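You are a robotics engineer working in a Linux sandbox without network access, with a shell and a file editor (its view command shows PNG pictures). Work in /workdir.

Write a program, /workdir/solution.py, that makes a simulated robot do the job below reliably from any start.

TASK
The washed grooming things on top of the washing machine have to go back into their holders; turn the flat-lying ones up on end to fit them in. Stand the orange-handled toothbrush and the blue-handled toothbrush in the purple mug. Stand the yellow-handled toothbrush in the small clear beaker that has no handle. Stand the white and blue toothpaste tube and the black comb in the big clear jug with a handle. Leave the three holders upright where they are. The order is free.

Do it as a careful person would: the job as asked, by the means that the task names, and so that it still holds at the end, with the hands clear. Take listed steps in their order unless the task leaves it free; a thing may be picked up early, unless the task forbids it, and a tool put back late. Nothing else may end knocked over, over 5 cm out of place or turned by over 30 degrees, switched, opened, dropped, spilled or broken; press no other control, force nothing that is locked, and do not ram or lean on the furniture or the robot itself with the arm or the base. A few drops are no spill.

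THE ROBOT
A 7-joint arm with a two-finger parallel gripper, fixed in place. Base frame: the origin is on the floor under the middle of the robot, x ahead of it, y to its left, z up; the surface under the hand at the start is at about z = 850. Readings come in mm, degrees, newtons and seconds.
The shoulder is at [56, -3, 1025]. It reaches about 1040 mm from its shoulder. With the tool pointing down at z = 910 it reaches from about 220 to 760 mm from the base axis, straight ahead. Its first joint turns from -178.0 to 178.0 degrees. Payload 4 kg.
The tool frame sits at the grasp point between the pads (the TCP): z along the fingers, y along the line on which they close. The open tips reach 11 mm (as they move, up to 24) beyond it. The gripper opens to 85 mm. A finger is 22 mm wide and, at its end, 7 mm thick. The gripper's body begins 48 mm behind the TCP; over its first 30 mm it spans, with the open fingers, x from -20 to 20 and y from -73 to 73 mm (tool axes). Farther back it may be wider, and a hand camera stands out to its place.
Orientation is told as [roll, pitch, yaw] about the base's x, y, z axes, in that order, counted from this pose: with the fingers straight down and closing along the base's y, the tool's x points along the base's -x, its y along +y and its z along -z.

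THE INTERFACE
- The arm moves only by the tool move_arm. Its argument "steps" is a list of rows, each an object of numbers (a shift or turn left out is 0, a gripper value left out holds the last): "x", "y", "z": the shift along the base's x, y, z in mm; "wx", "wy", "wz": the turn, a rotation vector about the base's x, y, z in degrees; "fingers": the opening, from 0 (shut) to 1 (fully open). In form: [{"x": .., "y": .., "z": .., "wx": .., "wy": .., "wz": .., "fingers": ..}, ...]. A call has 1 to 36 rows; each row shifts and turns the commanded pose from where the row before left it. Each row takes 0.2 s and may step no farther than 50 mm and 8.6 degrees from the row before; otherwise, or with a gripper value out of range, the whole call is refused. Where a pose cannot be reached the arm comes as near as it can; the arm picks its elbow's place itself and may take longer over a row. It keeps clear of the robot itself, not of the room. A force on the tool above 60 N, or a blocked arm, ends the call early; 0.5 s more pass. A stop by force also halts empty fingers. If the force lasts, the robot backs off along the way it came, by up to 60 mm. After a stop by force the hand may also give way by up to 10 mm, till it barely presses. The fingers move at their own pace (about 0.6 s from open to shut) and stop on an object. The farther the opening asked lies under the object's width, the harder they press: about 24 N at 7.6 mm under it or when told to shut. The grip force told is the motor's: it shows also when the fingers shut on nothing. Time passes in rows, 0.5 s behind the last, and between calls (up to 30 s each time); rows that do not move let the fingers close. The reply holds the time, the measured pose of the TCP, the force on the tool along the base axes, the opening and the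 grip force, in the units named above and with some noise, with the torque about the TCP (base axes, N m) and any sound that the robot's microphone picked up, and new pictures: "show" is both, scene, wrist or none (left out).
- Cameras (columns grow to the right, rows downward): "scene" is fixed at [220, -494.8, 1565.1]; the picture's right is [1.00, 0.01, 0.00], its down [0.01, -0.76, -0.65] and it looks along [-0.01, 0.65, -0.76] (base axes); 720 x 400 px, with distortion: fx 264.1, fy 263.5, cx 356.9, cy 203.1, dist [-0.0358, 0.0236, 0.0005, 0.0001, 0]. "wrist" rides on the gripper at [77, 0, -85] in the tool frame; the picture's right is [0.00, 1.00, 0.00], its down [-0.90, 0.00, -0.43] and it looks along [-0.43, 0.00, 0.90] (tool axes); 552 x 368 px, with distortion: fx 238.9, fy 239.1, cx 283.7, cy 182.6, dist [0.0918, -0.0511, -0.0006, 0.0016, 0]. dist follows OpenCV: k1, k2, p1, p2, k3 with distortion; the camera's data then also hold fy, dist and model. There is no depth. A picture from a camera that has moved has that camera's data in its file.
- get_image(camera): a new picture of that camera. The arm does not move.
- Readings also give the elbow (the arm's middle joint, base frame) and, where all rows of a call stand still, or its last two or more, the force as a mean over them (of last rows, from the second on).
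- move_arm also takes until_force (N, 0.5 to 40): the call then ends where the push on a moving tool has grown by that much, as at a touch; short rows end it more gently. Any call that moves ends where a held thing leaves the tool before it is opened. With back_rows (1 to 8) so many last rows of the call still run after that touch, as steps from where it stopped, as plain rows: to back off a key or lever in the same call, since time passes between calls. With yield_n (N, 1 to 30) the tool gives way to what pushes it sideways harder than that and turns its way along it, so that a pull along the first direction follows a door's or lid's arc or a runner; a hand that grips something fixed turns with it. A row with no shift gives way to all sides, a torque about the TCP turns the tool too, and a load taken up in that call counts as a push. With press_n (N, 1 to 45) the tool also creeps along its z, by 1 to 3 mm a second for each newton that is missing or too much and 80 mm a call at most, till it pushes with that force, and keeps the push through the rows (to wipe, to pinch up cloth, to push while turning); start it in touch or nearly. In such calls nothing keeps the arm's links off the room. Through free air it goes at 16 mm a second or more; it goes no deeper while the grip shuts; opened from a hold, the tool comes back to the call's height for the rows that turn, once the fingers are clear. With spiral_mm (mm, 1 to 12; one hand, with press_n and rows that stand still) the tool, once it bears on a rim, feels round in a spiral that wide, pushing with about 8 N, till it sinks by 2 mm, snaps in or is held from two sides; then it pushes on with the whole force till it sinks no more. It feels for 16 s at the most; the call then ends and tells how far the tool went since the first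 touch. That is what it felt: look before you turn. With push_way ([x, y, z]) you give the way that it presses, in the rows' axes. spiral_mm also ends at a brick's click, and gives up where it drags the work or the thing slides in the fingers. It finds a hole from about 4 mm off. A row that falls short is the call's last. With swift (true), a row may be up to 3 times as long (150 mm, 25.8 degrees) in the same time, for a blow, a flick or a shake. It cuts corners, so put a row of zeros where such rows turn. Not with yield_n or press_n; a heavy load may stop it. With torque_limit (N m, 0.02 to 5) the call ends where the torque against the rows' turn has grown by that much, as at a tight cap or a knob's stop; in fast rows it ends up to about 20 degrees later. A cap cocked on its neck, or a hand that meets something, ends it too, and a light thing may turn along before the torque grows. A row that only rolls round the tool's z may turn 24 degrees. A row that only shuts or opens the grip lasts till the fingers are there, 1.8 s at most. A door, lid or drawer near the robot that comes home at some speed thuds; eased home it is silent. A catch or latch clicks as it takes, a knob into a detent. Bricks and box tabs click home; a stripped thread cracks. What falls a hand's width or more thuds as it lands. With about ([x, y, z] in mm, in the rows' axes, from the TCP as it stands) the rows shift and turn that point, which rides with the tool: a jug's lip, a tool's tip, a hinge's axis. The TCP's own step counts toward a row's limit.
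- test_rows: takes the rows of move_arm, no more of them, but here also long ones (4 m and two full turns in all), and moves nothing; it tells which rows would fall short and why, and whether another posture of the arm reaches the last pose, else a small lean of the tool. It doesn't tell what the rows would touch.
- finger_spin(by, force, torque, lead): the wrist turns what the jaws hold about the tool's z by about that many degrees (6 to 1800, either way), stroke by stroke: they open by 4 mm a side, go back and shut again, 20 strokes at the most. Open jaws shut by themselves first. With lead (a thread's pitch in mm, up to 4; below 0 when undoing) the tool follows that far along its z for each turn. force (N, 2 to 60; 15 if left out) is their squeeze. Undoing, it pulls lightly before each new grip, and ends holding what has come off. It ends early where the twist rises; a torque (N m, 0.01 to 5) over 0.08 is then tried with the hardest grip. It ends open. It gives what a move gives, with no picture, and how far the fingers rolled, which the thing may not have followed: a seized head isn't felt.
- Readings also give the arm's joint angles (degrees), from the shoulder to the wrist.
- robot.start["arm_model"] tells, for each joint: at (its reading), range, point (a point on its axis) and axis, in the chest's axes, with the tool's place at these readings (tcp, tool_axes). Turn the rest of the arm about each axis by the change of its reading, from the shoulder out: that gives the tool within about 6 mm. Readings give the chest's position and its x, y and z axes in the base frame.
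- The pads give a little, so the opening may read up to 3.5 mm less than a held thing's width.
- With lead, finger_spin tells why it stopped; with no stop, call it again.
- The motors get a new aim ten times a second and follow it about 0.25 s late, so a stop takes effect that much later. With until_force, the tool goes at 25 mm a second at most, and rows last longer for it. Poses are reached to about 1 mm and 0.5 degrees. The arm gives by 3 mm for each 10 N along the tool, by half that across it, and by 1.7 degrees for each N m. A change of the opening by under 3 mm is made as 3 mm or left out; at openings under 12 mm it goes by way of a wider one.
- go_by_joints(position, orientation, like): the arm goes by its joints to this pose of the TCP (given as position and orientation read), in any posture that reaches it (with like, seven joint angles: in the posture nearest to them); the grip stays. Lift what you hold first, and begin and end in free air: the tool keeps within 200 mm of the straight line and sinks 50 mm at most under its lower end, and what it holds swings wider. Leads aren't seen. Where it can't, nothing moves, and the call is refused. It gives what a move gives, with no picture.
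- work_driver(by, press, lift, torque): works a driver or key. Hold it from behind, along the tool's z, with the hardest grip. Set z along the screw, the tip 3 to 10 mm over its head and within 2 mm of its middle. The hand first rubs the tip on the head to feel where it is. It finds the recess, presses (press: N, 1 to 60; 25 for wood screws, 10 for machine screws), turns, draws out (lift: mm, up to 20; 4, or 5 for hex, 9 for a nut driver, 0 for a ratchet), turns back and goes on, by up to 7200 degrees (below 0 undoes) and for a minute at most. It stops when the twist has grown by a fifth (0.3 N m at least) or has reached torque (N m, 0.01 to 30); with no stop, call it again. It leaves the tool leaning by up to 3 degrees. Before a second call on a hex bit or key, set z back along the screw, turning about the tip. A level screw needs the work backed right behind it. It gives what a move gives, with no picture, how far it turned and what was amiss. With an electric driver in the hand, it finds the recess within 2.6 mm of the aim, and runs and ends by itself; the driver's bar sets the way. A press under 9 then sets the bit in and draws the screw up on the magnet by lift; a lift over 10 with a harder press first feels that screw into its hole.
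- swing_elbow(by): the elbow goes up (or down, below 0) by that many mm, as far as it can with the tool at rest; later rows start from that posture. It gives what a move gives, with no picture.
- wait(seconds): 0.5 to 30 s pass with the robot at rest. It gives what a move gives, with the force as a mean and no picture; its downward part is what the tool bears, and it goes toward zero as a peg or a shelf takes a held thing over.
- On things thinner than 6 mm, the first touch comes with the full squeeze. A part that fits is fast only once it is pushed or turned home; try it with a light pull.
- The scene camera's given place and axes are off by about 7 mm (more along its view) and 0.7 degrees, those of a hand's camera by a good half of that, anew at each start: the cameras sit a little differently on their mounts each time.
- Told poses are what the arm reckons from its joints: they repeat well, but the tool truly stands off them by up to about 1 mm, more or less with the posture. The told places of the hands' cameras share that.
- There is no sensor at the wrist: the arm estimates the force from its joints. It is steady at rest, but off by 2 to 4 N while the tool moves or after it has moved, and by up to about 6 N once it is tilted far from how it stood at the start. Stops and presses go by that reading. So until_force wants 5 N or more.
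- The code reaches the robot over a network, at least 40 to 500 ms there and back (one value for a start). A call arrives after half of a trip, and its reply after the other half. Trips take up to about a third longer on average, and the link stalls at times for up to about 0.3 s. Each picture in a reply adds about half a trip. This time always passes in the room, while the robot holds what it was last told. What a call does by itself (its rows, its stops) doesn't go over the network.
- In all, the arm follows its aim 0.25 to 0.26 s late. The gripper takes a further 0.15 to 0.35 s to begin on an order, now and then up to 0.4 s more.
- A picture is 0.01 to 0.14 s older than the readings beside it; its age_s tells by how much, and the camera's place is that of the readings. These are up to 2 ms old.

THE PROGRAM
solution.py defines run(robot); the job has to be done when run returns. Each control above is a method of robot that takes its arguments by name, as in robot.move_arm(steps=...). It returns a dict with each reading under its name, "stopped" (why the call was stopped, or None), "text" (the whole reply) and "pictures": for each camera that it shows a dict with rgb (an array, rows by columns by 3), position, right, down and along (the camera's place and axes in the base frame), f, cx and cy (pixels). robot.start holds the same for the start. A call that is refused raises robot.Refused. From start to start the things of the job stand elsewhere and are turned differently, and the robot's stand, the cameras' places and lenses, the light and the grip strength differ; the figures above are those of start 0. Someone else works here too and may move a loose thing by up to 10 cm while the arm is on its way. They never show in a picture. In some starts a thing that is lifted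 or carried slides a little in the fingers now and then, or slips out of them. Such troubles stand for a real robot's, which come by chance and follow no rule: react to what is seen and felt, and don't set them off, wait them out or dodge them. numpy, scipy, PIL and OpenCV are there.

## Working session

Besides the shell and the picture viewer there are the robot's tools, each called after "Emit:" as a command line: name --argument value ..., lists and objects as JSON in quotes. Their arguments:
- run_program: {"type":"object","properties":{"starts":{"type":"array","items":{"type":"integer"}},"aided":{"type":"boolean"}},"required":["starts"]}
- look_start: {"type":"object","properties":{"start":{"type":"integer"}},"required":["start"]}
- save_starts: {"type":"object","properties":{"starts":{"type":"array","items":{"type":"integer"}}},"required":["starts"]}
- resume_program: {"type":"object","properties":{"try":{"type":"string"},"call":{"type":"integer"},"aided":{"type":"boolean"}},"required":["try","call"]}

Start 0 reads:
time_s: 0.0
position: [360.2, 109.5, 1166.3]
orientation: [0.0, -0.1, -0.1]
ft_force: [0.0, 0.0, 0.0]
ft_torque: [0.0, 0.0, 0.0]
width: 85.2
finger_force: 0.1
joint angles: [-49.8, 14.8, -89.2, 82.1, 14.9, 97.5, 142.5]
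elbow: [115.9, -84.9, 1433.0]
chest position: [-0.3, -0.1, 1024.8]
chest axes: [[1.0, -0.0002, 0.0], [0.0002, 1.0, 0.0], [0.0, 0.0, 1.0]]
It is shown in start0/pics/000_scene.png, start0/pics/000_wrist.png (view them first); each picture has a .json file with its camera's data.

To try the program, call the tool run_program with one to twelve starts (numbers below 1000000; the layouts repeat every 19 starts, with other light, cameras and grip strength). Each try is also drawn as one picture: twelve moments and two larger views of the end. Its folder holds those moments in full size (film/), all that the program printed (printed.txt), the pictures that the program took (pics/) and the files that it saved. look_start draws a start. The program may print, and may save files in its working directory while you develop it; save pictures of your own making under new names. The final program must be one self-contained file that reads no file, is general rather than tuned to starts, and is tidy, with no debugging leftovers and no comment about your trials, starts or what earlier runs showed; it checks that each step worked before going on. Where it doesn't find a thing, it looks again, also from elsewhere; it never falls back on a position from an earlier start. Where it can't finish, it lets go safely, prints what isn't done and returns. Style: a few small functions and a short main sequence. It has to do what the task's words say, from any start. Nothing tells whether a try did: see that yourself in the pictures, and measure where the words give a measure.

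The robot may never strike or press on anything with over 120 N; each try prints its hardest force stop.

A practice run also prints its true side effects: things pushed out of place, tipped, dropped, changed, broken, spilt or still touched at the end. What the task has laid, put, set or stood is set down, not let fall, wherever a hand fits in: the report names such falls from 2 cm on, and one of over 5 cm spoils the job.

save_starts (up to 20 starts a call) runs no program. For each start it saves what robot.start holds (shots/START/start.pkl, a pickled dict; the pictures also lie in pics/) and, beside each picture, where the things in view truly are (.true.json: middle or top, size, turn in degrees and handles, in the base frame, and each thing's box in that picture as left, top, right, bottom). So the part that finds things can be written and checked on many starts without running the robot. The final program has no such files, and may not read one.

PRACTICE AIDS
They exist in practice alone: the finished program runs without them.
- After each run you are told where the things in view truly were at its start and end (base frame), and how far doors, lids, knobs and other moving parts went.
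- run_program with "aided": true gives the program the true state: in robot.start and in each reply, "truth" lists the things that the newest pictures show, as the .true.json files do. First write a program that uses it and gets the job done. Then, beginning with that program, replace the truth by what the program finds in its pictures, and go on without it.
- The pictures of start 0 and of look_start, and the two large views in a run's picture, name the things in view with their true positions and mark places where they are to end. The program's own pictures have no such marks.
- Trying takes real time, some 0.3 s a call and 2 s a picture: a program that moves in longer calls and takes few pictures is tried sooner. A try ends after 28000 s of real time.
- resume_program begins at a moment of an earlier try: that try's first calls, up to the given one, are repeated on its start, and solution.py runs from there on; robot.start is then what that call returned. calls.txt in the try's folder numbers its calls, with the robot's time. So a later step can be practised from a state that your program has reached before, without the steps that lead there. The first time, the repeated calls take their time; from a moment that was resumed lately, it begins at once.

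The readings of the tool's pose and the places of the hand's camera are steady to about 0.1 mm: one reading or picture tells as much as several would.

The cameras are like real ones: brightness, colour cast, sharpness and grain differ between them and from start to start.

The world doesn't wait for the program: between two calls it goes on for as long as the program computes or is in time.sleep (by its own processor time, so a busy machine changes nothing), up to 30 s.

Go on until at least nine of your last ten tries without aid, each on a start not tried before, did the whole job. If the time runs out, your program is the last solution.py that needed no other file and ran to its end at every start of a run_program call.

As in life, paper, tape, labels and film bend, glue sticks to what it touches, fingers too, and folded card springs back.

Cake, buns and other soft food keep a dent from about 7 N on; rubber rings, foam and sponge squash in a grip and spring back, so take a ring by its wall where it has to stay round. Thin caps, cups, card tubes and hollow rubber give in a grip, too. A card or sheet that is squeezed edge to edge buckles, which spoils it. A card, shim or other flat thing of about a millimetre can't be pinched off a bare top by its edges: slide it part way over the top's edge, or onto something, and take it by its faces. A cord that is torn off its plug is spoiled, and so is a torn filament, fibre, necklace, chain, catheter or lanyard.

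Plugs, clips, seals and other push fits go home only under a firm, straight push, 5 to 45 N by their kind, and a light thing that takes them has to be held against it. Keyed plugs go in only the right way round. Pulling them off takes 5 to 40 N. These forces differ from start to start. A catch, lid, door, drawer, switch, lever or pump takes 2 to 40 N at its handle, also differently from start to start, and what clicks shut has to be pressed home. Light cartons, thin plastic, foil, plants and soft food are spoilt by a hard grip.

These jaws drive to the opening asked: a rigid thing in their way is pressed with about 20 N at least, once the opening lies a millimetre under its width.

```bash
cd /workdir; ls -laR . | head -50; cat start0/pics/*.json; nproc; free -g; python3 -c "import cv2, numpy, scipy, sys; print(cv2.__version__, numpy.__version__, scipy.__version__, sys.version)"; pip list 2>/dev/null
```

```text
.:
total 16
drwxr-xr-x  4 agent agent 4096 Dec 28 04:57 .
drwxr-xr-x 22 root  root  4096 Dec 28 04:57 ..
drwxr-xr-x  2 agent agent 4096 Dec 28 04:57 pics
drwxr-xr-x  3 agent agent 4096 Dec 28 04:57 start0

./pics:
total 8
drwxr-xr-x 2 agent agent 4096 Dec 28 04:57 .
drwxr-xr-x 4 agent agent 4096 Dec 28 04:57 ..

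./start0:
total 12
drwxr-xr-x 3 agent agent 4096 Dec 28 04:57 .
drwxr-xr-x 4 agent agent 4096 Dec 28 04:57 ..
drwxr-xr-x 2 agent agent 4096 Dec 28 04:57 pics

./start0/pics:
total 752
drwxr-xr-x 2 agent agent   4096 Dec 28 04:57 .
drwxr-xr-x 3 agent agent   4096 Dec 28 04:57 ..
-rw-r--r-- 1 agent agent    274 Jan  1  1970 000_scene.json
-rw-r--r-- 1 agent agent 430957 Jan  1  1970 000_scene.png
-rw-r--r-- 1 agent agent    274 Jan  1  1970 000_wrist.json
-rw-r--r-- 1 agent agent 319297 Jan  1  1970 000_wrist.png
{"position": [220.0, -494.8, 1565.1], "right": [0.9999, 0.0128, 0.0], "down": [0.0098, -0.7623, -0.6472], "along": [-0.0083, 0.6471, -0.7624], "f": 264.1, "cx": 356.9, "cy": 203.1, "fy": 263.5, "dist": [-0.0358, 0.0236, 0.0005, 0.0001, 0], "model": "radial", "age_s": 0.063}{"position": [283.5, 108.0, 1251.0], "right": [0.0007, 1.0, -0.0007], "down": [0.9027, -0.0003, 0.4303], "along": [0.4303, -0.0009, -0.9027], "f": 238.9, "cx": 283.7, "cy": 182.6, "fy": 239.1, "dist": [0.0918, -0.0511, -0.0006, 0.0016, 0], "model": "radial", "age_s": 0.028}2
               total        used        free      shared  buff/cache   available
Mem:               3           0           3           0           0           3
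Swap:              0           0           0
4.12.0 2.3.5 1.16.1 3.13.15 (main, Aug  5 2026, 12:25:43) [GCC 15.3.0]
```

View /workdir/start0/pics/000_scene.png

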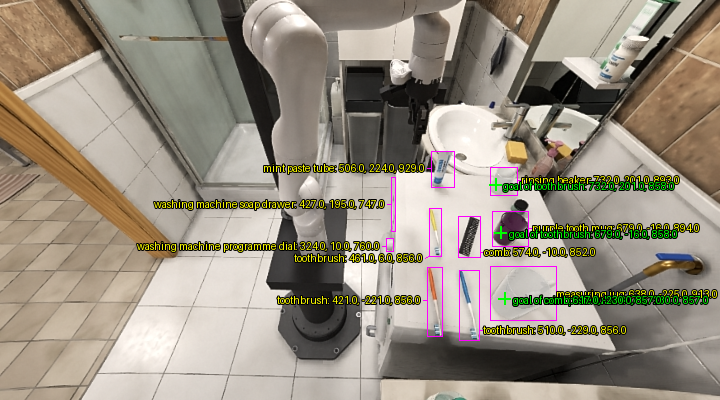

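View /workdir/start0/pics/000_wrist.png

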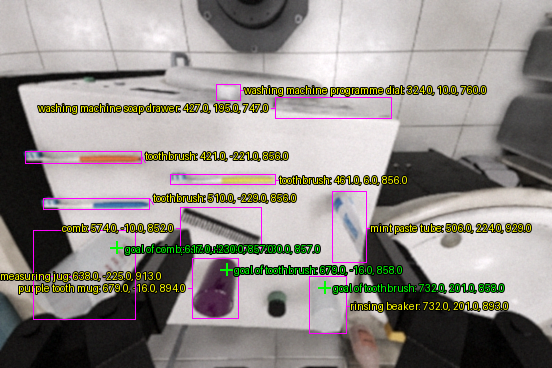

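Emit:
save_starts --starts '[0,1,2,3,4,5,6,7,8,9,10,11,12,13,14,15,16,17,18]'

```text
shots/0: start.pkl, pics/000_scene.true.json, pics/000_wrist.true.json
shots/1: start.pkl, pics/000_scene.true.json, pics/000_wrist.true.json
shots/2: start.pkl, pics/000_scene.true.json, pics/000_wrist.true.json
shots/3: start.pkl, pics/000_scene.true.json, pics/000_wrist.true.json
shots/4: start.pkl, pics/000_scene.true.json, pics/000_wrist.true.json
shots/5: start.pkl, pics/000_scene.true.json, pics/000_wrist.true.json
shots/6: start.pkl, pics/000_scene.true.json, pics/000_wrist.true.json
shots/7: start.pkl, pics/000_scene.true.json, pics/000_wrist.true.json
shots/8: start.pkl, pics/000_scene.true.json, pics/000_wrist.true.json
shots/9: start.pkl, pics/000_scene.true.json, pics/000_wrist.true.json
shots/10: start.pkl, pics/000_scene.true.json, pics/000_wrist.true.json
shots/11: start.pkl, pics/000_scene.true.json, pics/000_wrist.true.json
shots/12: start.pkl, pics/000_scene.true.json, pics/000_wrist.true.json
shots/13: start.pkl, pics/000_scene.true.json, pics/000_wrist.true.json
shots/14: start.pkl, pics/000_scene.true.json, pics/000_wrist.true.json
shots/15: start.pkl, pics/000_scene.true.json, pics/000_wrist.true.json
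shots/16: start.pkl, pics/000_scene.true.json, pics/000_wrist.true.json
shots/17: start.pkl, pics/000_scene.true.json, pics/000_wrist.true.json
shots/18: start.pkl, pics/000_scene.true.json, pics/000_wrist.true.json
```

```bash
cd /workdir; ls -R shots/0; cat shots/0/pics/000_scene.true.json; echo; cat shots/0/pics/000_wrist.true.json; python3 -c "
import pickle
d=pickle.load(open('shots/0/start.pkl','rb'))
for k,v in d.items():
    if k=='pictures':
        for c,p in v.items(): print(c,{a:(b if a!='rgb' else b.shape) for a,b in p.items()})
    else: print(k,':',v)
"
```

```text
shots/0:
pics
start.pkl

shots/0/pics:
000_scene.json
000_scene.png
000_scene.true.json
000_wrist.json
000_wrist.png
000_wrist.true.json
{"time_s": 0.0, "things": [{"name": "toothbrush", "centre": [421.0, -221.0, 856.0], "size": [12.0, 17.0, 184.0], "yaw": 22.0, "tilt": 90, "foot_top_z": [850.0, 862.0], "box": [427, 267, 442, 336]}, {"name": "purple tooth mug", "centre": [679.0, -16.0, 894.0], "size": [76.0, 72.0, 88.0], "yaw": -98.0, "tilt": 0, "foot_top_z": [850.0, 938.0], "box": [492, 211, 528, 246]}, {"name": "toothbrush", "centre": [510.0, -229.0, 856.0], "size": [12.0, 17.0, 184.0], "yaw": 22.0, "tilt": 90, "foot_top_z": [850.0, 862.0], "box": [459, 270, 479, 340]}, {"name": "mint paste tube", "centre": [506.0, 224.0, 929.0], "size": [48.0, 35.0, 158.0], "yaw": -176.0, "tilt": 0, "foot_top_z": [850.0, 1008.0], "box": [431, 151, 454, 187]}, {"name": "measuring jug", "centre": [638.0, -225.0, 913.0], "size": [139.0, 96.0, 125.0], "yaw": -167.0, "tilt": 0, "foot_top_z": [850.0, 975.0], "box": [490, 266, 556, 320]}, {"name": "comb", "centre": [574.0, -10.0, 852.0], "size": [160.0, 33.0, 5.0], "yaw": 63.0, "tilt": 0, "foot_top_z": [850.0, 855.0], "box": [458, 216, 480, 257]}, {"name": "toothbrush",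 "centre": [461.0, 6.0, 856.0], "size": [12.0, 17.0, 184.0], "yaw": 22.0, "tilt": 90, "foot_top_z": [850.0, 862.0], "box": [429, 208, 441, 256]}, {"name": "rinsing beaker", "centre": [732.0, 201.0, 893.0], "size": [68.0, 65.0, 85.0], "yaw": 142.0, "tilt": 0, "foot_top_z": [850.0, 935.0], "box": [490, 167, 517, 195]}, {"name": "washing machine programme dial", "centre": [324.0, 10.0, 760.0], "handles": [[321.0, 11.0, 760.0]], "moves": "turns", "axis": [1.0, -0.09, 0.0], "pivot": [335.0, 9.0, 760.0], "now": 0.0, "shut_open": [0.0, 300.0], "box": [386, 238, 393, 251]}, {"name": "washing machine soap drawer", "centre": [427.0, 195.0, 747.0], "handles": [[354.0, 186.0, 757.0]], "moves": "slides", "axis": [-1.0, 0.09, 0.0], "now": 0.0, "shut_open": [0.0, 160.0], "box": [391, 177, 395, 231]}]}
{"time_s": 0.0, "things": [{"name": "toothbrush", "centre": [421.0, -221.0, 856.0], "size": [12.0, 17.0, 184.0], "yaw": 22.0, "tilt": 90, "foot_top_z": [850.0, 862.0], "box": [25, 151, 141, 163]}, {"name": "purple tooth mug", "centre": [679.0, -16.0, 894.0], "size": [76.0, 72.0, 88.0], "yaw": -98.0, "tilt": 0, "foot_top_z": [850.0, 938.0], "box": [192, 258, 238, 318]}, {"name": "toothbrush", "centre": [510.0, -229.0, 856.0], "size": [12.0, 17.0, 184.0], "yaw": 22.0, "tilt": 90, "foot_top_z": [850.0, 862.0], "box": [43, 198, 149, 209]}, {"name": "mint paste tube", "centre": [506.0, 224.0, 929.0], "size": [48.0, 35.0, 158.0], "yaw": -176.0, "tilt": 0, "foot_top_z": [850.0, 1008.0], "box": [332, 191, 366, 262]}, {"name": "measuring jug", "centre": [638.0, -225.0, 913.0], "size": [139.0, 96.0, 125.0], "yaw": -167.0, "tilt": 0, "foot_top_z": [850.0, 975.0], "box": [33, 230, 135, 319]}, {"name": "comb", "centre": [574.0, -10.0, 852.0], "size": [160.0, 33.0, 5.0], "yaw": 63.0, "tilt": 0, "foot_top_z":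 [850.0, 855.0], "box": [180, 207, 261, 249]}, {"name": "toothbrush", "centre": [461.0, 6.0, 856.0], "size": [12.0, 17.0, 184.0], "yaw": 22.0, "tilt": 90, "foot_top_z": [850.0, 862.0], "box": [170, 174, 275, 184]}, {"name": "rinsing beaker", "centre": [732.0, 201.0, 893.0], "size": [68.0, 65.0, 85.0], "yaw": 142.0, "tilt": 0, "foot_top_z": [850.0, 935.0], "box": [309, 276, 346, 333]}, {"name": "washing machine programme dial", "centre": [324.0, 10.0, 760.0], "handles": [[321.0, 11.0, 760.0]], "moves": "turns", "axis": [1.0, -0.09, 0.0], "pivot": [335.0, 9.0, 760.0], "now": 0.0, "shut_open": [0.0, 300.0], "box": [216, 84, 240, 100]}, {"name": "washing machine soap drawer", "centre": [427.0, 195.0, 747.0], "handles": [[354.0, 186.0, 757.0]], "moves": "slides", "axis": [-1.0, 0.09, 0.0], "now": 0.0, "shut_open": [0.0, 160.0], "box": [275, 97, 391, 118]}]}stopped : None
text : time_s: 0.0
position: [360.2, 109.5, 1166.3]
orientation: [0.0, -0.1, -0.1]
ft_force: [0.0, 0.0, 0.0]
ft_torque: [0.0, 0.0, 0.0]
width: 85.2
finger_force: 0.1
joint angles: [-49.8, 14.8, -89.2, 82.1, 14.9, 97.5, 142.5]
elbow: [115.9, -84.9, 1433.0]
chest position: [-0.3, -0.1, 1024.8]
chest axes: [[1.0, -0.0002, 0.0], [0.0002, 1.0, 0.0], [0.0, 0.0, 1.0]]
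time_s : 0.0
position : [360.2, 109.5, 1166.3]
orientation : [0.0, -0.1, -0.1]
ft_force : [0.0, 0.0, 0.0]
ft_torque : [0.0, 0.0, 0.0]
width : 85.2
finger_force : 0.1
joint angles : [-49.8, 14.8, -89.2, 82.1, 14.9, 97.5, 142.5]
elbow : [115.9, -84.9, 1433.0]
chest position : [-0.3, -0.1, 1024.8]
chest axes : [[1.0, -0.0002, 0.0], [0.0002, 1.0, 0.0], [0.0, 0.0, 1.0]]
scene {'position': array([ 220. , -494.8, 1565.1]), 'right': array([0.9999, 0.0128, 0.    ]), 'down': array([ 0.0098, -0.7623, -0.6472]), 'along': array([-0.0083,  0.6471, -0.7624]), 'f': 264.1, 'cx': 356.9, 'cy': 203.1, 'fy': 263.5, 'dist': array([-0.0358,  0.0236,  0.0005,  0.0001,  0.    ]), 'model': 'radial', 'age_s': 0.063, 'rgb': (400, 720, 3)}
wrist {'position': array([ 283.5,  108. , 1251. ]), 'right': array([ 7.e-04,  1.e+00, -7.e-04]), 'down': array([ 9.027e-01, -3.000e-04,  4.303e-01]), 'along': array([ 4.303e-01, -9.000e-04, -9.027e-01]), 'f': 238.9, 'cx': 283.7, 'cy': 182.6, 'fy': 239.1, 'dist': array([ 0.0918, -0.0511, -0.0006,  0.0016,  0.    ]), 'model': 'radial', 'age_s': 0.028, 'rgb': (368, 552, 3)}
arm_model : {'at': [-49.77, 14.76, -89.18, 82.05, 14.95, 97.45, 142.54], 'range': [[-175.0, 175.0], [-126.0, 126.0], [-175.0, 175.0], [2.0, 145.0], [-175.0, 175.0], [-117.0, 117.0], [-175.0, 175.0]], 'point': [[60.0, 0.0, -128.4], [55.9, -3.5, 0.0], [85.6, -48.5, 203.4], [116.4, -84.7, 408.5], [276.6, 45.6, 437.2], [359.9, 109.6, 451.0], [360.0, 109.6, 283.6]], 'axis': [[0.0, 0.0, 1.0], [0.7634, 0.6459, 0.0], [-0.1645, 0.1945, -0.967], [-0.6135, 0.7474, 0.2547], [-0.7877, -0.6022, -0.1301], [-0.6073, 0.7945, -0.0011], [-0.0009, 0.0006, 1.0]], 'slides': [False, False, False, False, False, False, False], 'tcp': [360.1, 109.5, 141.5], 'tool_axes': [[-1.0, 0.0013, -0.0009], [0.0013, 1.0, -0.0006], [0.0009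, -0.0006, -1.0]]}
```

```bash
cd /workdir; mkdir -p v; cat > tab.py <<'E'
import json,pickle,sys
for s in range(19):
    d=pickle.load(open(f'shots/{s}/start.pkl','rb'))
    th={}
    print('---',s,d['position'],d['orientation'],d['joint angles'],d['chest position'],'cam',d['pictures']['scene']['position'],d['pictures']['scene']['along'], d['pictures']['scene']['f'], d['pictures']['wrist']['f'])
    seen=set()
    for c in ('scene','wrist'):
        for t in json.load(open(f'shots/{s}/pics/000_{c}.true.json'))['things']:
            k=(t['name'],tuple(t['centre']))
            if k in seen: continue
            seen.add(k)
            if 'size' in t: print('   ',t['name'],t['centre'],t['size'],t['yaw'],t['tilt'],t['foot_top_z'])
            else: print('   ',t['name'],t['centre'],t.get('axis'))
E
python3 tab.py
python3 -c "
import cv2,numpy as np
for c,w in (('scene',2),('wrist',3)):
    ims=[cv2.imread(f'shots/{s}/pics/000_{c}.png') for s in range(19)]
    for i,im in enumerate(ims): cv2.putText(im,str(i),(5,25),0,0.9,(0,0,255),2)
    n=w*3
    for k in range(0,19,n):
        g=ims[k:k+n]
        while len(g)%w: g.append(np.zeros_like(ims[0]))
        cv2.imwrite(f'v/{c}{k//n}.png',np.vstack([np.hstack(g[j:j+w]) for j in range(0,len(g),w)]))
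"; ls v
```

```text
--- 0 [360.2, 109.5, 1166.3] [0.0, -0.1, -0.1] [-49.8, 14.8, -89.2, 82.1, 14.9, 97.5, 142.5] [-0.3, -0.1, 1024.8] cam [ 220.  -494.8 1565.1] [-0.0083  0.6471 -0.7624] 264.1 238.9
    toothbrush [421.0, -221.0, 856.0] [12.0, 17.0, 184.0] 22.0 90 [850.0, 862.0]
    purple tooth mug [679.0, -16.0, 894.0] [76.0, 72.0, 88.0] -98.0 0 [850.0, 938.0]
    toothbrush [510.0, -229.0, 856.0] [12.0, 17.0, 184.0] 22.0 90 [850.0, 862.0]
    mint paste tube [506.0, 224.0, 929.0] [48.0, 35.0, 158.0] -176.0 0 [850.0, 1008.0]
    measuring jug [638.0, -225.0, 913.0] [139.0, 96.0, 125.0] -167.0 0 [850.0, 975.0]
    comb [574.0, -10.0, 852.0] [160.0, 33.0, 5.0] 63.0 0 [850.0, 855.0]
    toothbrush [461.0, 6.0, 856.0] [12.0, 17.0, 184.0] 22.0 90 [850.0, 862.0]
    rinsing beaker [732.0, 201.0, 893.0] [68.0, 65.0, 85.0] 142.0 0 [850.0, 935.0]
    washing machine programme dial [324.0, 10.0, 760.0] [1.0, -0.09, 0.0]
    washing machine soap drawer [427.0, 195.0, 747.0] [-1.0, 0.09, 0.0]
--- 1 [339.3, 162.4, 1218.9] [0.0, 0.0, 0.1] [30.1, 2.8, 0.3, 71.9, 0.0, 105.4, 150.2] [0.1, -0.2, 1024.8] cam [ 220.   646.5 1563.9] [-0.0084 -0.43   -0.9028] 233.9 238.9
    toothbrush [489.0, 106.0, 856.0] [12.0, 17.0, 184.0] 68.0 90 [850.0, 862.0]
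    purple tooth mug [580.0, 502.0, 894.0] [76.0, 72.0, 88.0] -138.0 0 [850.0, 938.0]
    toothbrush [558.0, 164.0, 856.0] [12.0, 17.0, 184.0] 68.0 90 [850.0, 862.0]
    mint paste tube [477.0, 692.0, 929.0] [48.0, 35.0, 158.0] 123.0 0 [850.0, 1008.0]
    measuring jug [692.0, 275.0, 913.0] [139.0, 96.0, 125.0] 27.0 0 [850.0, 975.0]
    comb [368.0, 476.0, 852.0] [160.0, 33.0, 5.0] 54.0 0 [850.0, 855.0]
    toothbrush [356.0, 295.0, 856.0] [12.0, 17.0, 184.0] 68.0 90 [850.0, 862.0]
    rinsing beaker [265.0, 494.0, 893.0] [68.0, 65.0, 85.0] -139.0 0 [850.0, 935.0]
    mouthwash bottle cap [636.0, -99.0, 1051.0] [34.0, 34.0, 20.0] -45.0 0 [1041.0, 1061.0]
--- 2 [108.5, 360.3, 1200.2] [0.0, 0.0, 0.0] [83.6, 7.7, 1.8, 69.8, -0.3, 102.5, 98.1] [0.1, -0.1, 1024.9] cam [ 398.8  497.2 1563.8] [-0.1463 -0.332  -0.9319] 287.6 238.9
    toothbrush [454.0, 71.0, 856.0] [12.0, 17.0, 184.0] 67.0 90 [850.0, 862.0]
    purple tooth mug [559.0, 422.0, 894.0] [76.0, 72.0, 88.0] -159.0 0 [850.0, 938.0]
    toothbrush [523.0, 128.0, 856.0] [12.0, 17.0, 184.0] 67.0 90 [850.0, 862.0]
    mint paste tube [325.0, 542.0, 929.0] [48.0, 35.0, 158.0] -174.0 0 [850.0, 1008.0]
    measuring jug [696.0, 267.0, 913.0] [139.0, 96.0, 125.0] -46.0 0 [850.0, 975.0]
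    comb [565.0, 188.0, 852.0] [160.0, 33.0, 5.0] -49.0 0 [850.0, 855.0]
    toothbrush [321.0, 260.0, 856.0] [12.0, 17.0, 184.0] 67.0 90 [850.0, 862.0]
    rinsing beaker [250.0, 469.0, 893.0] [68.0, 65.0, 85.0] 116.0 0 [850.0, 935.0]
--- 3 [248.2, 283.0, 1211.3] [0.0, 0.0, 0.0] [56.9, 4.7, 0.8, 71.2, -0.1, 104.1, 124.0] [-0.0, -0.1, 1024.7] cam [  54.8  647.1 1565.4] [ 0.5886 -0.354  -0.7268] 334.0 238.9
    toothbrush [489.0, 35.0, 856.0] [12.0, 17.0, 184.0] 67.0 90 [850.0, 862.0]
    purple tooth mug [558.0, 347.0, 894.0] [76.0, 72.0, 88.0] 98.0 0 [850.0, 938.0]
    toothbrush [558.0, 93.0, 856.0] [12.0, 17.0, 184.0] 67.0 90 [850.0, 862.0]
    mint paste tube [425.0, 514.0, 929.0] [48.0, 35.0, 158.0] -33.0 0 [850.0, 1008.0]
    measuring jug [662.0, 155.0, 913.0] [139.0, 96.0, 125.0] 74.0 0 [850.0, 975.0]
    comb [474.0, 304.0, 852.0] [160.0, 33.0, 5.0] -45.0 0 [850.0, 855.0]
    toothbrush [357.0, 224.0, 856.0] [12.0, 17.0, 184.0] 67.0 90 [850.0, 862.0]
    rinsing beaker [294.0, 461.0, 893.0] [68.0, 65.0, 85.0] 16.0 0 [850.0, 935.0]
--- 4 [232.4, 296.1, 1207.9] [0.0, 0.0, 0.0] [61.3, 5.0, 1.9, 71.5, -0.2, 103.5, 120.6] [0.0, 0.1, 1024.8] cam [ 399.2  646.5 1564. ] [-0.1005 -0.4313 -0.8966] 257.2 238.9
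    toothbrush [524.0, 71.0, 856.0] [12.0, 17.0, 184.0] 67.0 90 [850.0, 862.0]
    purple tooth mug [489.0, 616.0, 894.0] [76.0, 72.0, 88.0] 173.0 0 [850.0, 938.0]
    toothbrush [593.0, 128.0, 856.0] [12.0, 17.0, 184.0] 67.0 90 [850.0, 862.0]
    mint paste tube [366.0, 533.0, 929.0] [48.0, 35.0, 158.0] 160.0 0 [850.0, 1008.0]
    measuring jug [664.0, 346.0, 913.0] [139.0, 96.0, 125.0] -132.0 0 [850.0, 975.0]
    comb [456.0, 304.0, 852.0] [160.0, 33.0, 5.0] 135.0 0 [850.0, 855.0]
    toothbrush [392.0, 260.0, 856.0] [12.0, 17.0, 184.0] 67.0 90 [850.0, 862.0]
    rinsing beaker [218.0, 405.0, 893.0] [68.0, 65.0, 85.0] 114.0 0 [850.0, 935.0]
--- 5 [356.1, 238.8, 1166.2] [0.0, 0.0, 0.0] [38.9, 9.3, 0.3, 74.2, -0.1, 96.5, 141.4] [-0.2, -0.1, 1024.8] cam [  51.5  644.2 1405.9] [ 0.1919 -0.7205 -0.6664] 278.4 238.9
    toothbrush [454.0, 71.0, 856.0] [12.0, 17.0, 184.0] 68.0 90 [850.0, 862.0]
    purple tooth mug [363.0, 339.0, 894.0] [76.0, 72.0, 88.0] 144.0 0 [850.0, 938.0]
    toothbrush [523.0, 129.0, 856.0] [12.0, 17.0, 184.0] 68.0 90 [850.0, 862.0]
    mint paste tube [553.0, 521.0, 929.0] [48.0, 35.0, 158.0] 60.0 0 [850.0, 1008.0]
    measuring jug [618.0, 349.0, 913.0] [139.0, 96.0, 125.0] 148.0 0 [850.0, 975.0]
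    comb [318.0, 495.0, 852.0] [160.0, 33.0, 5.0] 121.0 0 [850.0, 855.0]
    toothbrush [321.0, 260.0, 856.0] [12.0, 17.0, 184.0] 68.0 90 [850.0, 862.0]
    rinsing beaker [218.0, 463.0, 893.0] [68.0, 65.0, 85.0] 52.0 0 [850.0, 935.0]
    hair wax jar lid [474.0, 545.0, 883.0] [41.0, 41.0, 10.0] -45.0 0 [878.0, 887.0]
    washing machine programme dial [222.0, 166.0, 760.0] [0.77, 0.64, 0.0]
    hair wax jar [474.0, 545.0, 867.0] [46.0, 46.0, 34.0] -45.0 0 [850.0, 884.0]
--- 6 [375.1, -35.5, 1165.9] [0.0, -0.1, 0.0] [-122.4, -29.1, -69.3, 82.6, -28.4, 106.4, -132.9] [0.0, -0.1, 1024.7] cam [ 220.5  495.6 1564.5] [ 0.0621 -0.5398 -0.8395] 222.7 238.9
    toothbrush [454.0, 71.0, 856.0] [12.0, 17.0, 184.0] 67.0 90 [850.0, 862.0]
    purple tooth mug [560.0, 491.0, 894.0] [76.0, 72.0, 88.0] -52.0 0 [850.0, 938.0]
    toothbrush [523.0, 128.0, 856.0] [12.0, 17.0, 184.0] 67.0 90 [850.0, 862.0]
    mint paste tube [288.0, 533.0, 929.0] [48.0, 35.0, 158.0] -61.0 0 [850.0, 1008.0]
    measuring jug [744.0, 287.0, 913.0] [139.0, 96.0, 125.0] -49.0 0 [850.0, 975.0]
    comb [396.0, 265.0, 852.0] [160.0, 33.0, 5.0] 136.0 0 [850.0, 855.0]
    toothbrush [321.0, 260.0, 856.0] [12.0, 17.0, 184.0] 67.0 90 [850.0, 862.0]
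    rinsing beaker [339.0, 590.0, 893.0] [68.0, 65.0, 85.0] 136.0 0 [850.0, 935.0]
    mouthwash bottle cap [601.0, -134.0, 1051.0] [34.0, 34.0, 20.0] -45.0 0 [1041.0, 1061.0]
    mouthwash bottle [601.0, -134.0, 974.0] [60.0, 60.0, 168.0] -45.0 0 [890.0, 1058.0]
    cold cream jar lid [686.0, -64.0, 939.0] [61.0, 61.0, 15.0] -35.0 0 [932.0, 946.0]
    cold cream jar [686.0, -64.0, 916.0] [68.0, 68.0, 53.0] -35.0 0 [890.0, 943.0]
--- 7 [223.0, 302.8, 1166.3] [0.1, 0.0, 0.1] [64.2, 4.1, 3.1, 80.2, -0.3, 95.7, 119.0] [0.1, -0.1, 1024.7] cam [ 401.5  498.3 1563.5] [ 0.1871 -0.2124 -0.9591] 324.6 238.9
    toothbrush [454.0, 71.0, 856.0] [12.0, 17.0, 184.0] 68.0 90 [850.0, 862.0]
    purple tooth mug [561.0, 439.0, 894.0] [76.0, 72.0, 88.0] 157.0 0 [850.0, 938.0]
    toothbrush [523.0, 129.0, 856.0] [12.0, 17.0, 184.0] 68.0 90 [850.0, 862.0]
    mint paste tube [220.0, 451.0, 929.0] [48.0, 35.0, 158.0] -121.0 0 [850.0, 1008.0]
    measuring jug [617.0, 278.0, 913.0] [139.0, 96.0, 125.0] -106.0 0 [850.0, 975.0]
    comb [383.0, 503.0, 852.0] [160.0, 33.0, 5.0] -53.0 0 [850.0, 855.0]
    toothbrush [321.0, 260.0, 856.0] [12.0, 17.0, 184.0] 68.0 90 [850.0, 862.0]
    rinsing beaker [474.0, 347.0, 893.0] [68.0, 65.0, 85.0] 157.0 0 [850.0, 935.0]
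    washing machine programme dial [222.0, 166.0, 760.0] [0.77, 0.64, 0.0]
    hair wax jar lid [474.0, 545.0, 883.0] [41.0, 41.0, 10.0] -45.0 0 [878.0, 887.0]
--- 8 [339.2, 164.5, 1166.3] [0.1, 0.0, -0.1] [17.4, 1.9, -13.4, 82.6, 0.4, 95.5, 149.2] [0.1, 0.1, 1024.8] cam [  56.5  501.3 1406.5] [ 0.7844  0.1609 -0.599 ] 222.7 238.9
    toothbrush [454.0, 71.0, 856.0] [12.0, 17.0, 184.0] 68.0 90 [850.0, 862.0]
    purple tooth mug [478.0, 434.0, 894.0] [76.0, 72.0, 88.0] -143.0 0 [850.0, 938.0]
    toothbrush [523.0, 129.0, 856.0] [12.0, 17.0, 184.0] 68.0 90 [850.0, 862.0]
    mint paste tube [565.0, 533.0, 929.0] [48.0, 35.0, 158.0] -177.0 0 [850.0, 1008.0]
    measuring jug [601.0, 366.0, 913.0] [139.0, 96.0, 125.0] -109.0 0 [850.0, 975.0]
    comb [400.0, 346.0, 852.0] [160.0, 33.0, 5.0] 137.0 0 [850.0, 855.0]
    toothbrush [321.0, 260.0, 856.0] [12.0, 17.0, 184.0] 68.0 90 [850.0, 862.0]
    rinsing beaker [285.0, 505.0, 893.0] [68.0, 65.0, 85.0] 39.0 0 [850.0, 935.0]
    washing machine programme dial [222.0, 166.0, 760.0] [0.77, 0.64, 0.0]
    mouthwash bottle [601.0, -134.0, 974.0] [60.0, 60.0, 168.0] -45.0 0 [890.0, 1058.0]
--- 9 [366.5, 83.9, 1166.1] [0.0, 0.0, 0.0] [-52.4, 22.4, -98.8, 82.3, 22.5, 100.5, 137.2] [-0.1, 0.0, 1024.8] cam [ 400.1  645.7 1564.4] [ 0.0084 -0.5285 -0.8489] 266.8 238.9
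    toothbrush [418.0, 106.0, 856.0] [12.0, 17.0, 184.0] 68.0 90 [850.0, 862.0]
    purple tooth mug [565.0, 538.0, 894.0] [76.0, 72.0, 88.0] 43.0 0 [850.0, 938.0]
    toothbrush [487.0, 164.0, 856.0] [12.0, 17.0, 184.0] 68.0 90 [850.0, 862.0]
    mint paste tube [286.0, 490.0, 929.0] [48.0, 35.0, 158.0] -162.0 0 [850.0, 1008.0]
    measuring jug [586.0, 344.0, 913.0] [139.0, 96.0, 125.0] 112.0 0 [850.0, 975.0]
    comb [422.0, 379.0, 852.0] [160.0, 33.0, 5.0] -151.0 0 [850.0, 855.0]
    toothbrush [286.0, 295.0, 856.0] [12.0, 17.0, 184.0] 68.0 90 [850.0, 862.0]
    rinsing beaker [132.0, 438.0, 893.0] [68.0, 65.0, 85.0] 2.0 0 [850.0, 935.0]
    mouthwash bottle cap [566.0, -99.0, 1051.0] [34.0, 34.0, 20.0] -45.0 0 [1041.0, 1061.0]
    mouthwash bottle [566.0, -99.0, 974.0] [60.0, 60.0, 168.0] -45.0 0 [890.0, 1058.0]
    cold cream jar lid [651.0, -28.0, 939.0] [61.0, 61.0, 15.0] -35.0 0 [932.0, 946.0]
    cold cream jar [651.0, -28.0, 916.0] [68.0, 68.0, 53.0] -35.0 0 [890.0, 943.0]
--- 10 [178.6, 331.0, 1213.2] [0.0, 0.0, 0.0] [72.4, 6.4, 2.8, 68.9, -0.3, 104.7, 110.3] [-0.0, 0.1, 1024.8] cam [ 223.9  648.  1564.5] [ 0.4864 -0.2475 -0.8379] 258.5 238.9
    toothbrush [454.0, 71.0, 856.0] [12.0, 17.0, 184.0] 67.0 90 [850.0, 862.0]
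    purple tooth mug [467.0, 409.0, 894.0] [76.0, 72.0, 88.0] 49.0 0 [850.0, 938.0]
    toothbrush [523.0, 128.0, 856.0] [12.0, 17.0, 184.0] 67.0 90 [850.0, 862.0]
    mint paste tube [607.0, 464.0, 929.0] [48.0, 35.0, 158.0] -171.0 0 [850.0, 1008.0]
    measuring jug [590.0, 242.0, 913.0] [139.0, 96.0, 125.0] 54.0 0 [850.0, 975.0]
    comb [396.0, 268.0, 852.0] [160.0, 33.0, 5.0] -32.0 0 [850.0, 855.0]
    toothbrush [321.0, 260.0, 856.0] [12.0, 17.0, 184.0] 67.0 90 [850.0, 862.0]
    rinsing beaker [223.0, 413.0, 893.0] [68.0, 65.0, 85.0] 96.0 0 [850.0, 935.0]
--- 11 [419.5, 185.2, 1213.4] [-0.1, 0.0, 0.0] [13.0, 15.6, -21.7, 58.5, 6.0, 106.9, 147.7] [0.0, 0.2, 1024.5] cam [ 224.7 -494.7 1407.4] [ 0.5759  0.6597 -0.4827] 304.0 238.9
    toothbrush [489.0, 106.0, 856.0] [12.0, 17.0, 184.0] 68.0 90 [850.0, 862.0]
    purple tooth mug [453.0, 388.0, 894.0] [76.0, 72.0, 88.0] -36.0 0 [850.0, 938.0]
    toothbrush [558.0, 164.0, 856.0] [12.0, 17.0, 184.0] 68.0 90 [850.0, 862.0]
    mint paste tube [307.0, 580.0, 929.0] [48.0, 35.0, 158.0] -152.0 0 [850.0, 1008.0]
    measuring jug [695.0, 279.0, 913.0] [139.0, 96.0, 125.0] 55.0 0 [850.0, 975.0]
    comb [233.0, 374.0, 852.0] [160.0, 33.0, 5.0] -135.0 0 [850.0, 855.0]
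    toothbrush [356.0, 295.0, 856.0] [12.0, 17.0, 184.0] 68.0 90 [850.0, 862.0]
    rinsing beaker [439.0, 695.0, 893.0] [68.0, 65.0, 85.0] 113.0 0 [850.0, 935.0]
    mouthwash bottle cap [636.0, -99.0, 1051.0] [34.0, 34.0, 20.0] -45.0 0 [1041.0, 1061.0]
    mouthwash bottle [636.0, -99.0, 974.0] [60.0, 60.0, 168.0] -45.0 0 [890.0, 1058.0]
--- 12 [391.2, 241.3, 1166.0] [0.0, 0.0, 0.0] [31.7, 13.7, -5.9, 68.7, 1.4, 97.6, 142.8] [0.0, 0.1, 1024.9] cam [  54.9  647.1 1565.5] [ 0.6006 -0.3647 -0.7115] 317.8 238.9
    toothbrush [489.0, 106.0, 856.0] [12.0, 17.0, 184.0] 68.0 90 [850.0, 862.0]
    purple tooth mug [551.0, 291.0, 894.0] [76.0, 72.0, 88.0] -3.0 0 [850.0, 938.0]
    toothbrush [558.0, 164.0, 856.0] [12.0, 17.0, 184.0] 68.0 90 [850.0, 862.0]
    mint paste tube [536.0, 665.0, 929.0] [48.0, 35.0, 158.0] -101.0 0 [850.0, 1008.0]
    measuring jug [681.0, 351.0, 913.0] [139.0, 96.0, 125.0] 139.0 0 [850.0, 975.0]
    comb [343.0, 539.0, 852.0] [160.0, 33.0, 5.0] 74.0 0 [850.0, 855.0]
    toothbrush [356.0, 295.0, 856.0] [12.0, 17.0, 184.0] 68.0 90 [850.0, 862.0]
    rinsing beaker [225.0, 394.0, 893.0] [68.0, 65.0, 85.0] 85.0 0 [850.0, 935.0]
    washing machine programme dial [257.0, 201.0, 760.0] [0.77, 0.64, 0.0]
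    mouthwash bottle cap [636.0, -99.0, 1051.0] [34.0, 34.0, 20.0] -45.0 0 [1041.0, 1061.0]
--- 13 [341.8, 291.0, 1216.0] [0.0, 0.0, 0.0] [47.9, 14.3, 3.3, 58.4, -0.9, 107.3, 135.1] [0.1, -0.0, 1024.7] cam [ 225.9 -646.8 1566.8] [ 0.7319  0.3934 -0.5564] 237.8 238.9
    toothbrush [418.0, 106.0, 856.0] [12.0, 17.0, 184.0] 68.0 90 [850.0, 862.0]
    purple tooth mug [476.0, 357.0, 894.0] [76.0, 72.0, 88.0] 141.0 0 [850.0, 938.0]
    toothbrush [487.0, 164.0, 856.0] [12.0, 17.0, 184.0] 68.0 90 [850.0, 862.0]
    mint paste tube [424.0, 673.0, 929.0] [48.0, 35.0, 158.0] 98.0 0 [850.0, 1008.0]
    measuring jug [624.0, 374.0, 913.0] [139.0, 96.0, 125.0] 134.0 0 [850.0, 975.0]
    comb [395.0, 333.0, 852.0] [160.0, 33.0, 5.0] -46.0 0 [850.0, 855.0]
    toothbrush [286.0, 295.0, 856.0] [12.0, 17.0, 184.0] 68.0 90 [850.0, 862.0]
    rinsing beaker [287.0, 601.0, 893.0] [68.0, 65.0, 85.0] 21.0 0 [850.0, 935.0]
    hair wax jar lid [438.0, 580.0, 883.0] [41.0, 41.0, 10.0] -45.0 0 [878.0, 887.0]
--- 14 [396.7, 230.7, 1166.3] [0.0, 0.0, 0.1] [27.8, 13.6, -8.9, 69.0, 2.1, 97.6, 143.9] [0.1, 0.1, 1024.7] cam [  56.1 -647.6 1406.4] [ 0.7402  0.2937 -0.6048] 262.6 238.9
    toothbrush [489.0, 35.0, 856.0] [12.0, 17.0, 184.0] 68.0 90 [850.0, 862.0]
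    purple tooth mug [585.0, 402.0, 894.0] [76.0, 72.0, 88.0] -145.0 0 [850.0, 938.0]
    toothbrush [558.0, 93.0, 856.0] [12.0, 17.0, 184.0] 68.0 90 [850.0, 862.0]
    mint paste tube [448.0, 627.0, 929.0] [48.0, 35.0, 158.0] -170.0 0 [850.0, 1008.0]
    measuring jug [657.0, 182.0, 913.0] [139.0, 96.0, 125.0] -178.0 0 [850.0, 975.0]
    comb [451.0, 297.0, 852.0] [160.0, 33.0, 5.0] 159.0 0 [850.0, 855.0]
    toothbrush [356.0, 224.0, 856.0] [12.0, 17.0, 184.0] 68.0 90 [850.0, 862.0]
    rinsing beaker [333.0, 398.0, 893.0] [68.0, 65.0, 85.0] 119.0 0 [850.0, 935.0]
    hair wax jar lid [509.0, 509.0, 883.0] [41.0, 41.0, 10.0] -45.0 0 [878.0, 887.0]
    hair wax jar [509.0, 509.0, 867.0] [46.0, 46.0, 34.0] -45.0 0 [850.0, 884.0]
    washing machine programme dial [257.0, 130.0, 760.0] [0.77, 0.64, 0.0]
--- 15 [360.6, 106.6, 1218.8] [0.0, 0.0, 0.1] [127.7, -20.4, 76.7, 74.2, 21.1, 109.4, 135.6] [0.0, -0.2, 1025.0] cam [ 220.2  496.4 1564. ] [ 0.031  -0.4357 -0.8996] 243.1 238.9
    toothbrush [454.0, 71.0, 856.0] [12.0, 17.0, 184.0] 68.0 90 [850.0, 862.0]
    purple tooth mug [486.0, 422.0, 894.0] [76.0, 72.0, 88.0] 95.0 0 [850.0, 938.0]
    toothbrush [523.0, 129.0, 856.0] [12.0, 17.0, 184.0] 68.0 90 [850.0, 862.0]
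    mint paste tube [355.0, 598.0, 929.0] [48.0, 35.0, 158.0] 9.0 0 [850.0, 1008.0]
    measuring jug [644.0, 278.0, 913.0] [139.0, 96.0, 125.0] -16.0 0 [850.0, 975.0]
    comb [398.0, 365.0, 852.0] [160.0, 33.0, 5.0] 130.0 0 [850.0, 855.0]
    toothbrush [321.0, 260.0, 856.0] [12.0, 17.0, 184.0] 68.0 90 [850.0, 862.0]
    rinsing beaker [194.0, 404.0, 893.0] [68.0, 65.0, 85.0] -147.0 0 [850.0, 935.0]
    mouthwash bottle cap [601.0, -134.0, 1051.0] [34.0, 34.0, 20.0] -45.0 0 [1041.0, 1061.0]
    mouthwash bottle [601.0, -134.0, 974.0] [60.0, 60.0, 168.0] -45.0 0 [890.0, 1058.0]
--- 16 [340.4, 258.3, 1166.1] [0.0, 0.0, 0.1] [42.9, 9.4, 0.6, 74.1, -0.1, 96.5, 137.7] [-0.2, 0.2, 1024.8] cam [ 402.6 -493.6 1407.1] [ 0.323   0.7891 -0.5225] 338.0 238.9
    toothbrush [418.0, 106.0, 856.0] [12.0, 17.0, 184.0] 68.0 90 [850.0, 862.0]
    purple tooth mug [573.0, 501.0, 894.0] [76.0, 72.0, 88.0] -130.0 0 [850.0, 938.0]
    toothbrush [487.0, 164.0, 856.0] [12.0, 17.0, 184.0] 68.0 90 [850.0, 862.0]
    mint paste tube [195.0, 549.0, 929.0] [48.0, 35.0, 158.0] -127.0 0 [850.0, 1008.0]
    measuring jug [622.0, 348.0, 913.0] [139.0, 96.0, 125.0] 1.0 0 [850.0, 975.0]
    comb [480.0, 278.0, 852.0] [160.0, 33.0, 5.0] 157.0 0 [850.0, 855.0]
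    toothbrush [286.0, 295.0, 856.0] [12.0, 17.0, 184.0] 68.0 90 [850.0, 862.0]
    rinsing beaker [94.0, 459.0, 893.0] [68.0, 65.0, 85.0] 58.0 0 [850.0, 935.0]
    mouthwash bottle cap [566.0, -99.0, 1051.0] [34.0, 34.0, 20.0] -45.0 0 [1041.0, 1061.0]
    washing machine programme dial [186.0, 201.0, 760.0] [0.77, 0.64, 0.0]
    hair wax jar lid [438.0, 580.0, 883.0] [41.0, 41.0, 10.0] -45.0 0 [878.0, 887.0]
--- 17 [369.8, -69.1, 1209.5] [0.0, 0.0, 0.0] [3.7, 1.2, 17.2, 75.3, -0.4, 103.5, -166.6] [0.1, -0.0, 1025.1] cam [  57.   650.  1567.2] [ 0.8606  0.0066 -0.5093] 222.7 238.9
    toothbrush [489.0, 35.0, 856.0] [12.0, 17.0, 184.0] 68.0 90 [850.0, 862.0]
    purple tooth mug [577.0, 415.0, 894.0] [76.0, 72.0, 88.0] -39.0 0 [850.0, 938.0]
    toothbrush [558.0, 93.0, 856.0] [12.0, 17.0, 184.0] 68.0 90 [850.0, 862.0]
    mint paste tube [379.0, 551.0, 929.0] [48.0, 35.0, 158.0] -130.0 0 [850.0, 1008.0]
    measuring jug [670.0, 187.0, 913.0] [139.0, 96.0, 125.0] -177.0 0 [850.0, 975.0]
    comb [443.0, 283.0, 852.0] [160.0, 33.0, 5.0] 122.0 0 [850.0, 855.0]
    toothbrush [356.0, 224.0, 856.0] [12.0, 17.0, 184.0] 68.0 90 [850.0, 862.0]
    rinsing beaker [290.0, 499.0, 893.0] [68.0, 65.0, 85.0] 74.0 0 [850.0, 935.0]
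    mouthwash bottle cap [636.0, -169.0, 1051.0] [34.0, 34.0, 20.0] -45.0 0 [1041.0, 1061.0]
    mouthwash bottle [636.0, -169.0, 974.0] [60.0, 60.0, 168.0] -45.0 0 [890.0, 1058.0]
    cold cream jar lid [721.0, -99.0, 939.0] [61.0, 61.0, 15.0] -35.0 0 [932.0, 946.0]
--- 18 [370.0, 224.6, 1166.4] [0.0, 0.0, 0.1] [35.0, 9.6, -0.9, 73.8, 0.1, 96.6, 144.2] [0.0, 0.0, 1024.9] cam [  51.8 -492.6 1408.4] [ 0.2229  0.9062 -0.3594] 314.1 238.9
    toothbrush [524.0, 71.0, 856.0] [12.0, 17.0, 184.0] 68.0 90 [850.0, 862.0]
    purple tooth mug [703.0, 469.0, 894.0] [76.0, 72.0, 88.0] -39.0 0 [850.0, 938.0]
    toothbrush [593.0, 129.0, 856.0] [12.0, 17.0, 184.0] 68.0 90 [850.0, 862.0]
    mint paste tube [437.0, 545.0, 929.0] [48.0, 35.0, 158.0] -43.0 0 [850.0, 1008.0]
    measuring jug [724.0, 306.0, 913.0] [139.0, 96.0, 125.0] 40.0 0 [850.0, 975.0]
    comb [369.0, 220.0, 852.0] [160.0, 33.0, 5.0] -47.0 0 [850.0, 855.0]
    toothbrush [392.0, 260.0, 856.0] [12.0, 17.0, 184.0] 68.0 90 [850.0, 862.0]
    rinsing beaker [591.0, 398.0, 893.0] [68.0, 65.0, 85.0] 79.0 0 [850.0, 935.0]
    washing machine programme dial [292.0, 166.0, 760.0] [0.77, 0.64, 0.0]
scene0.png
scene1.png
scene2.png
scene3.png
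wrist0.png
wrist1.png
wrist2.png
```

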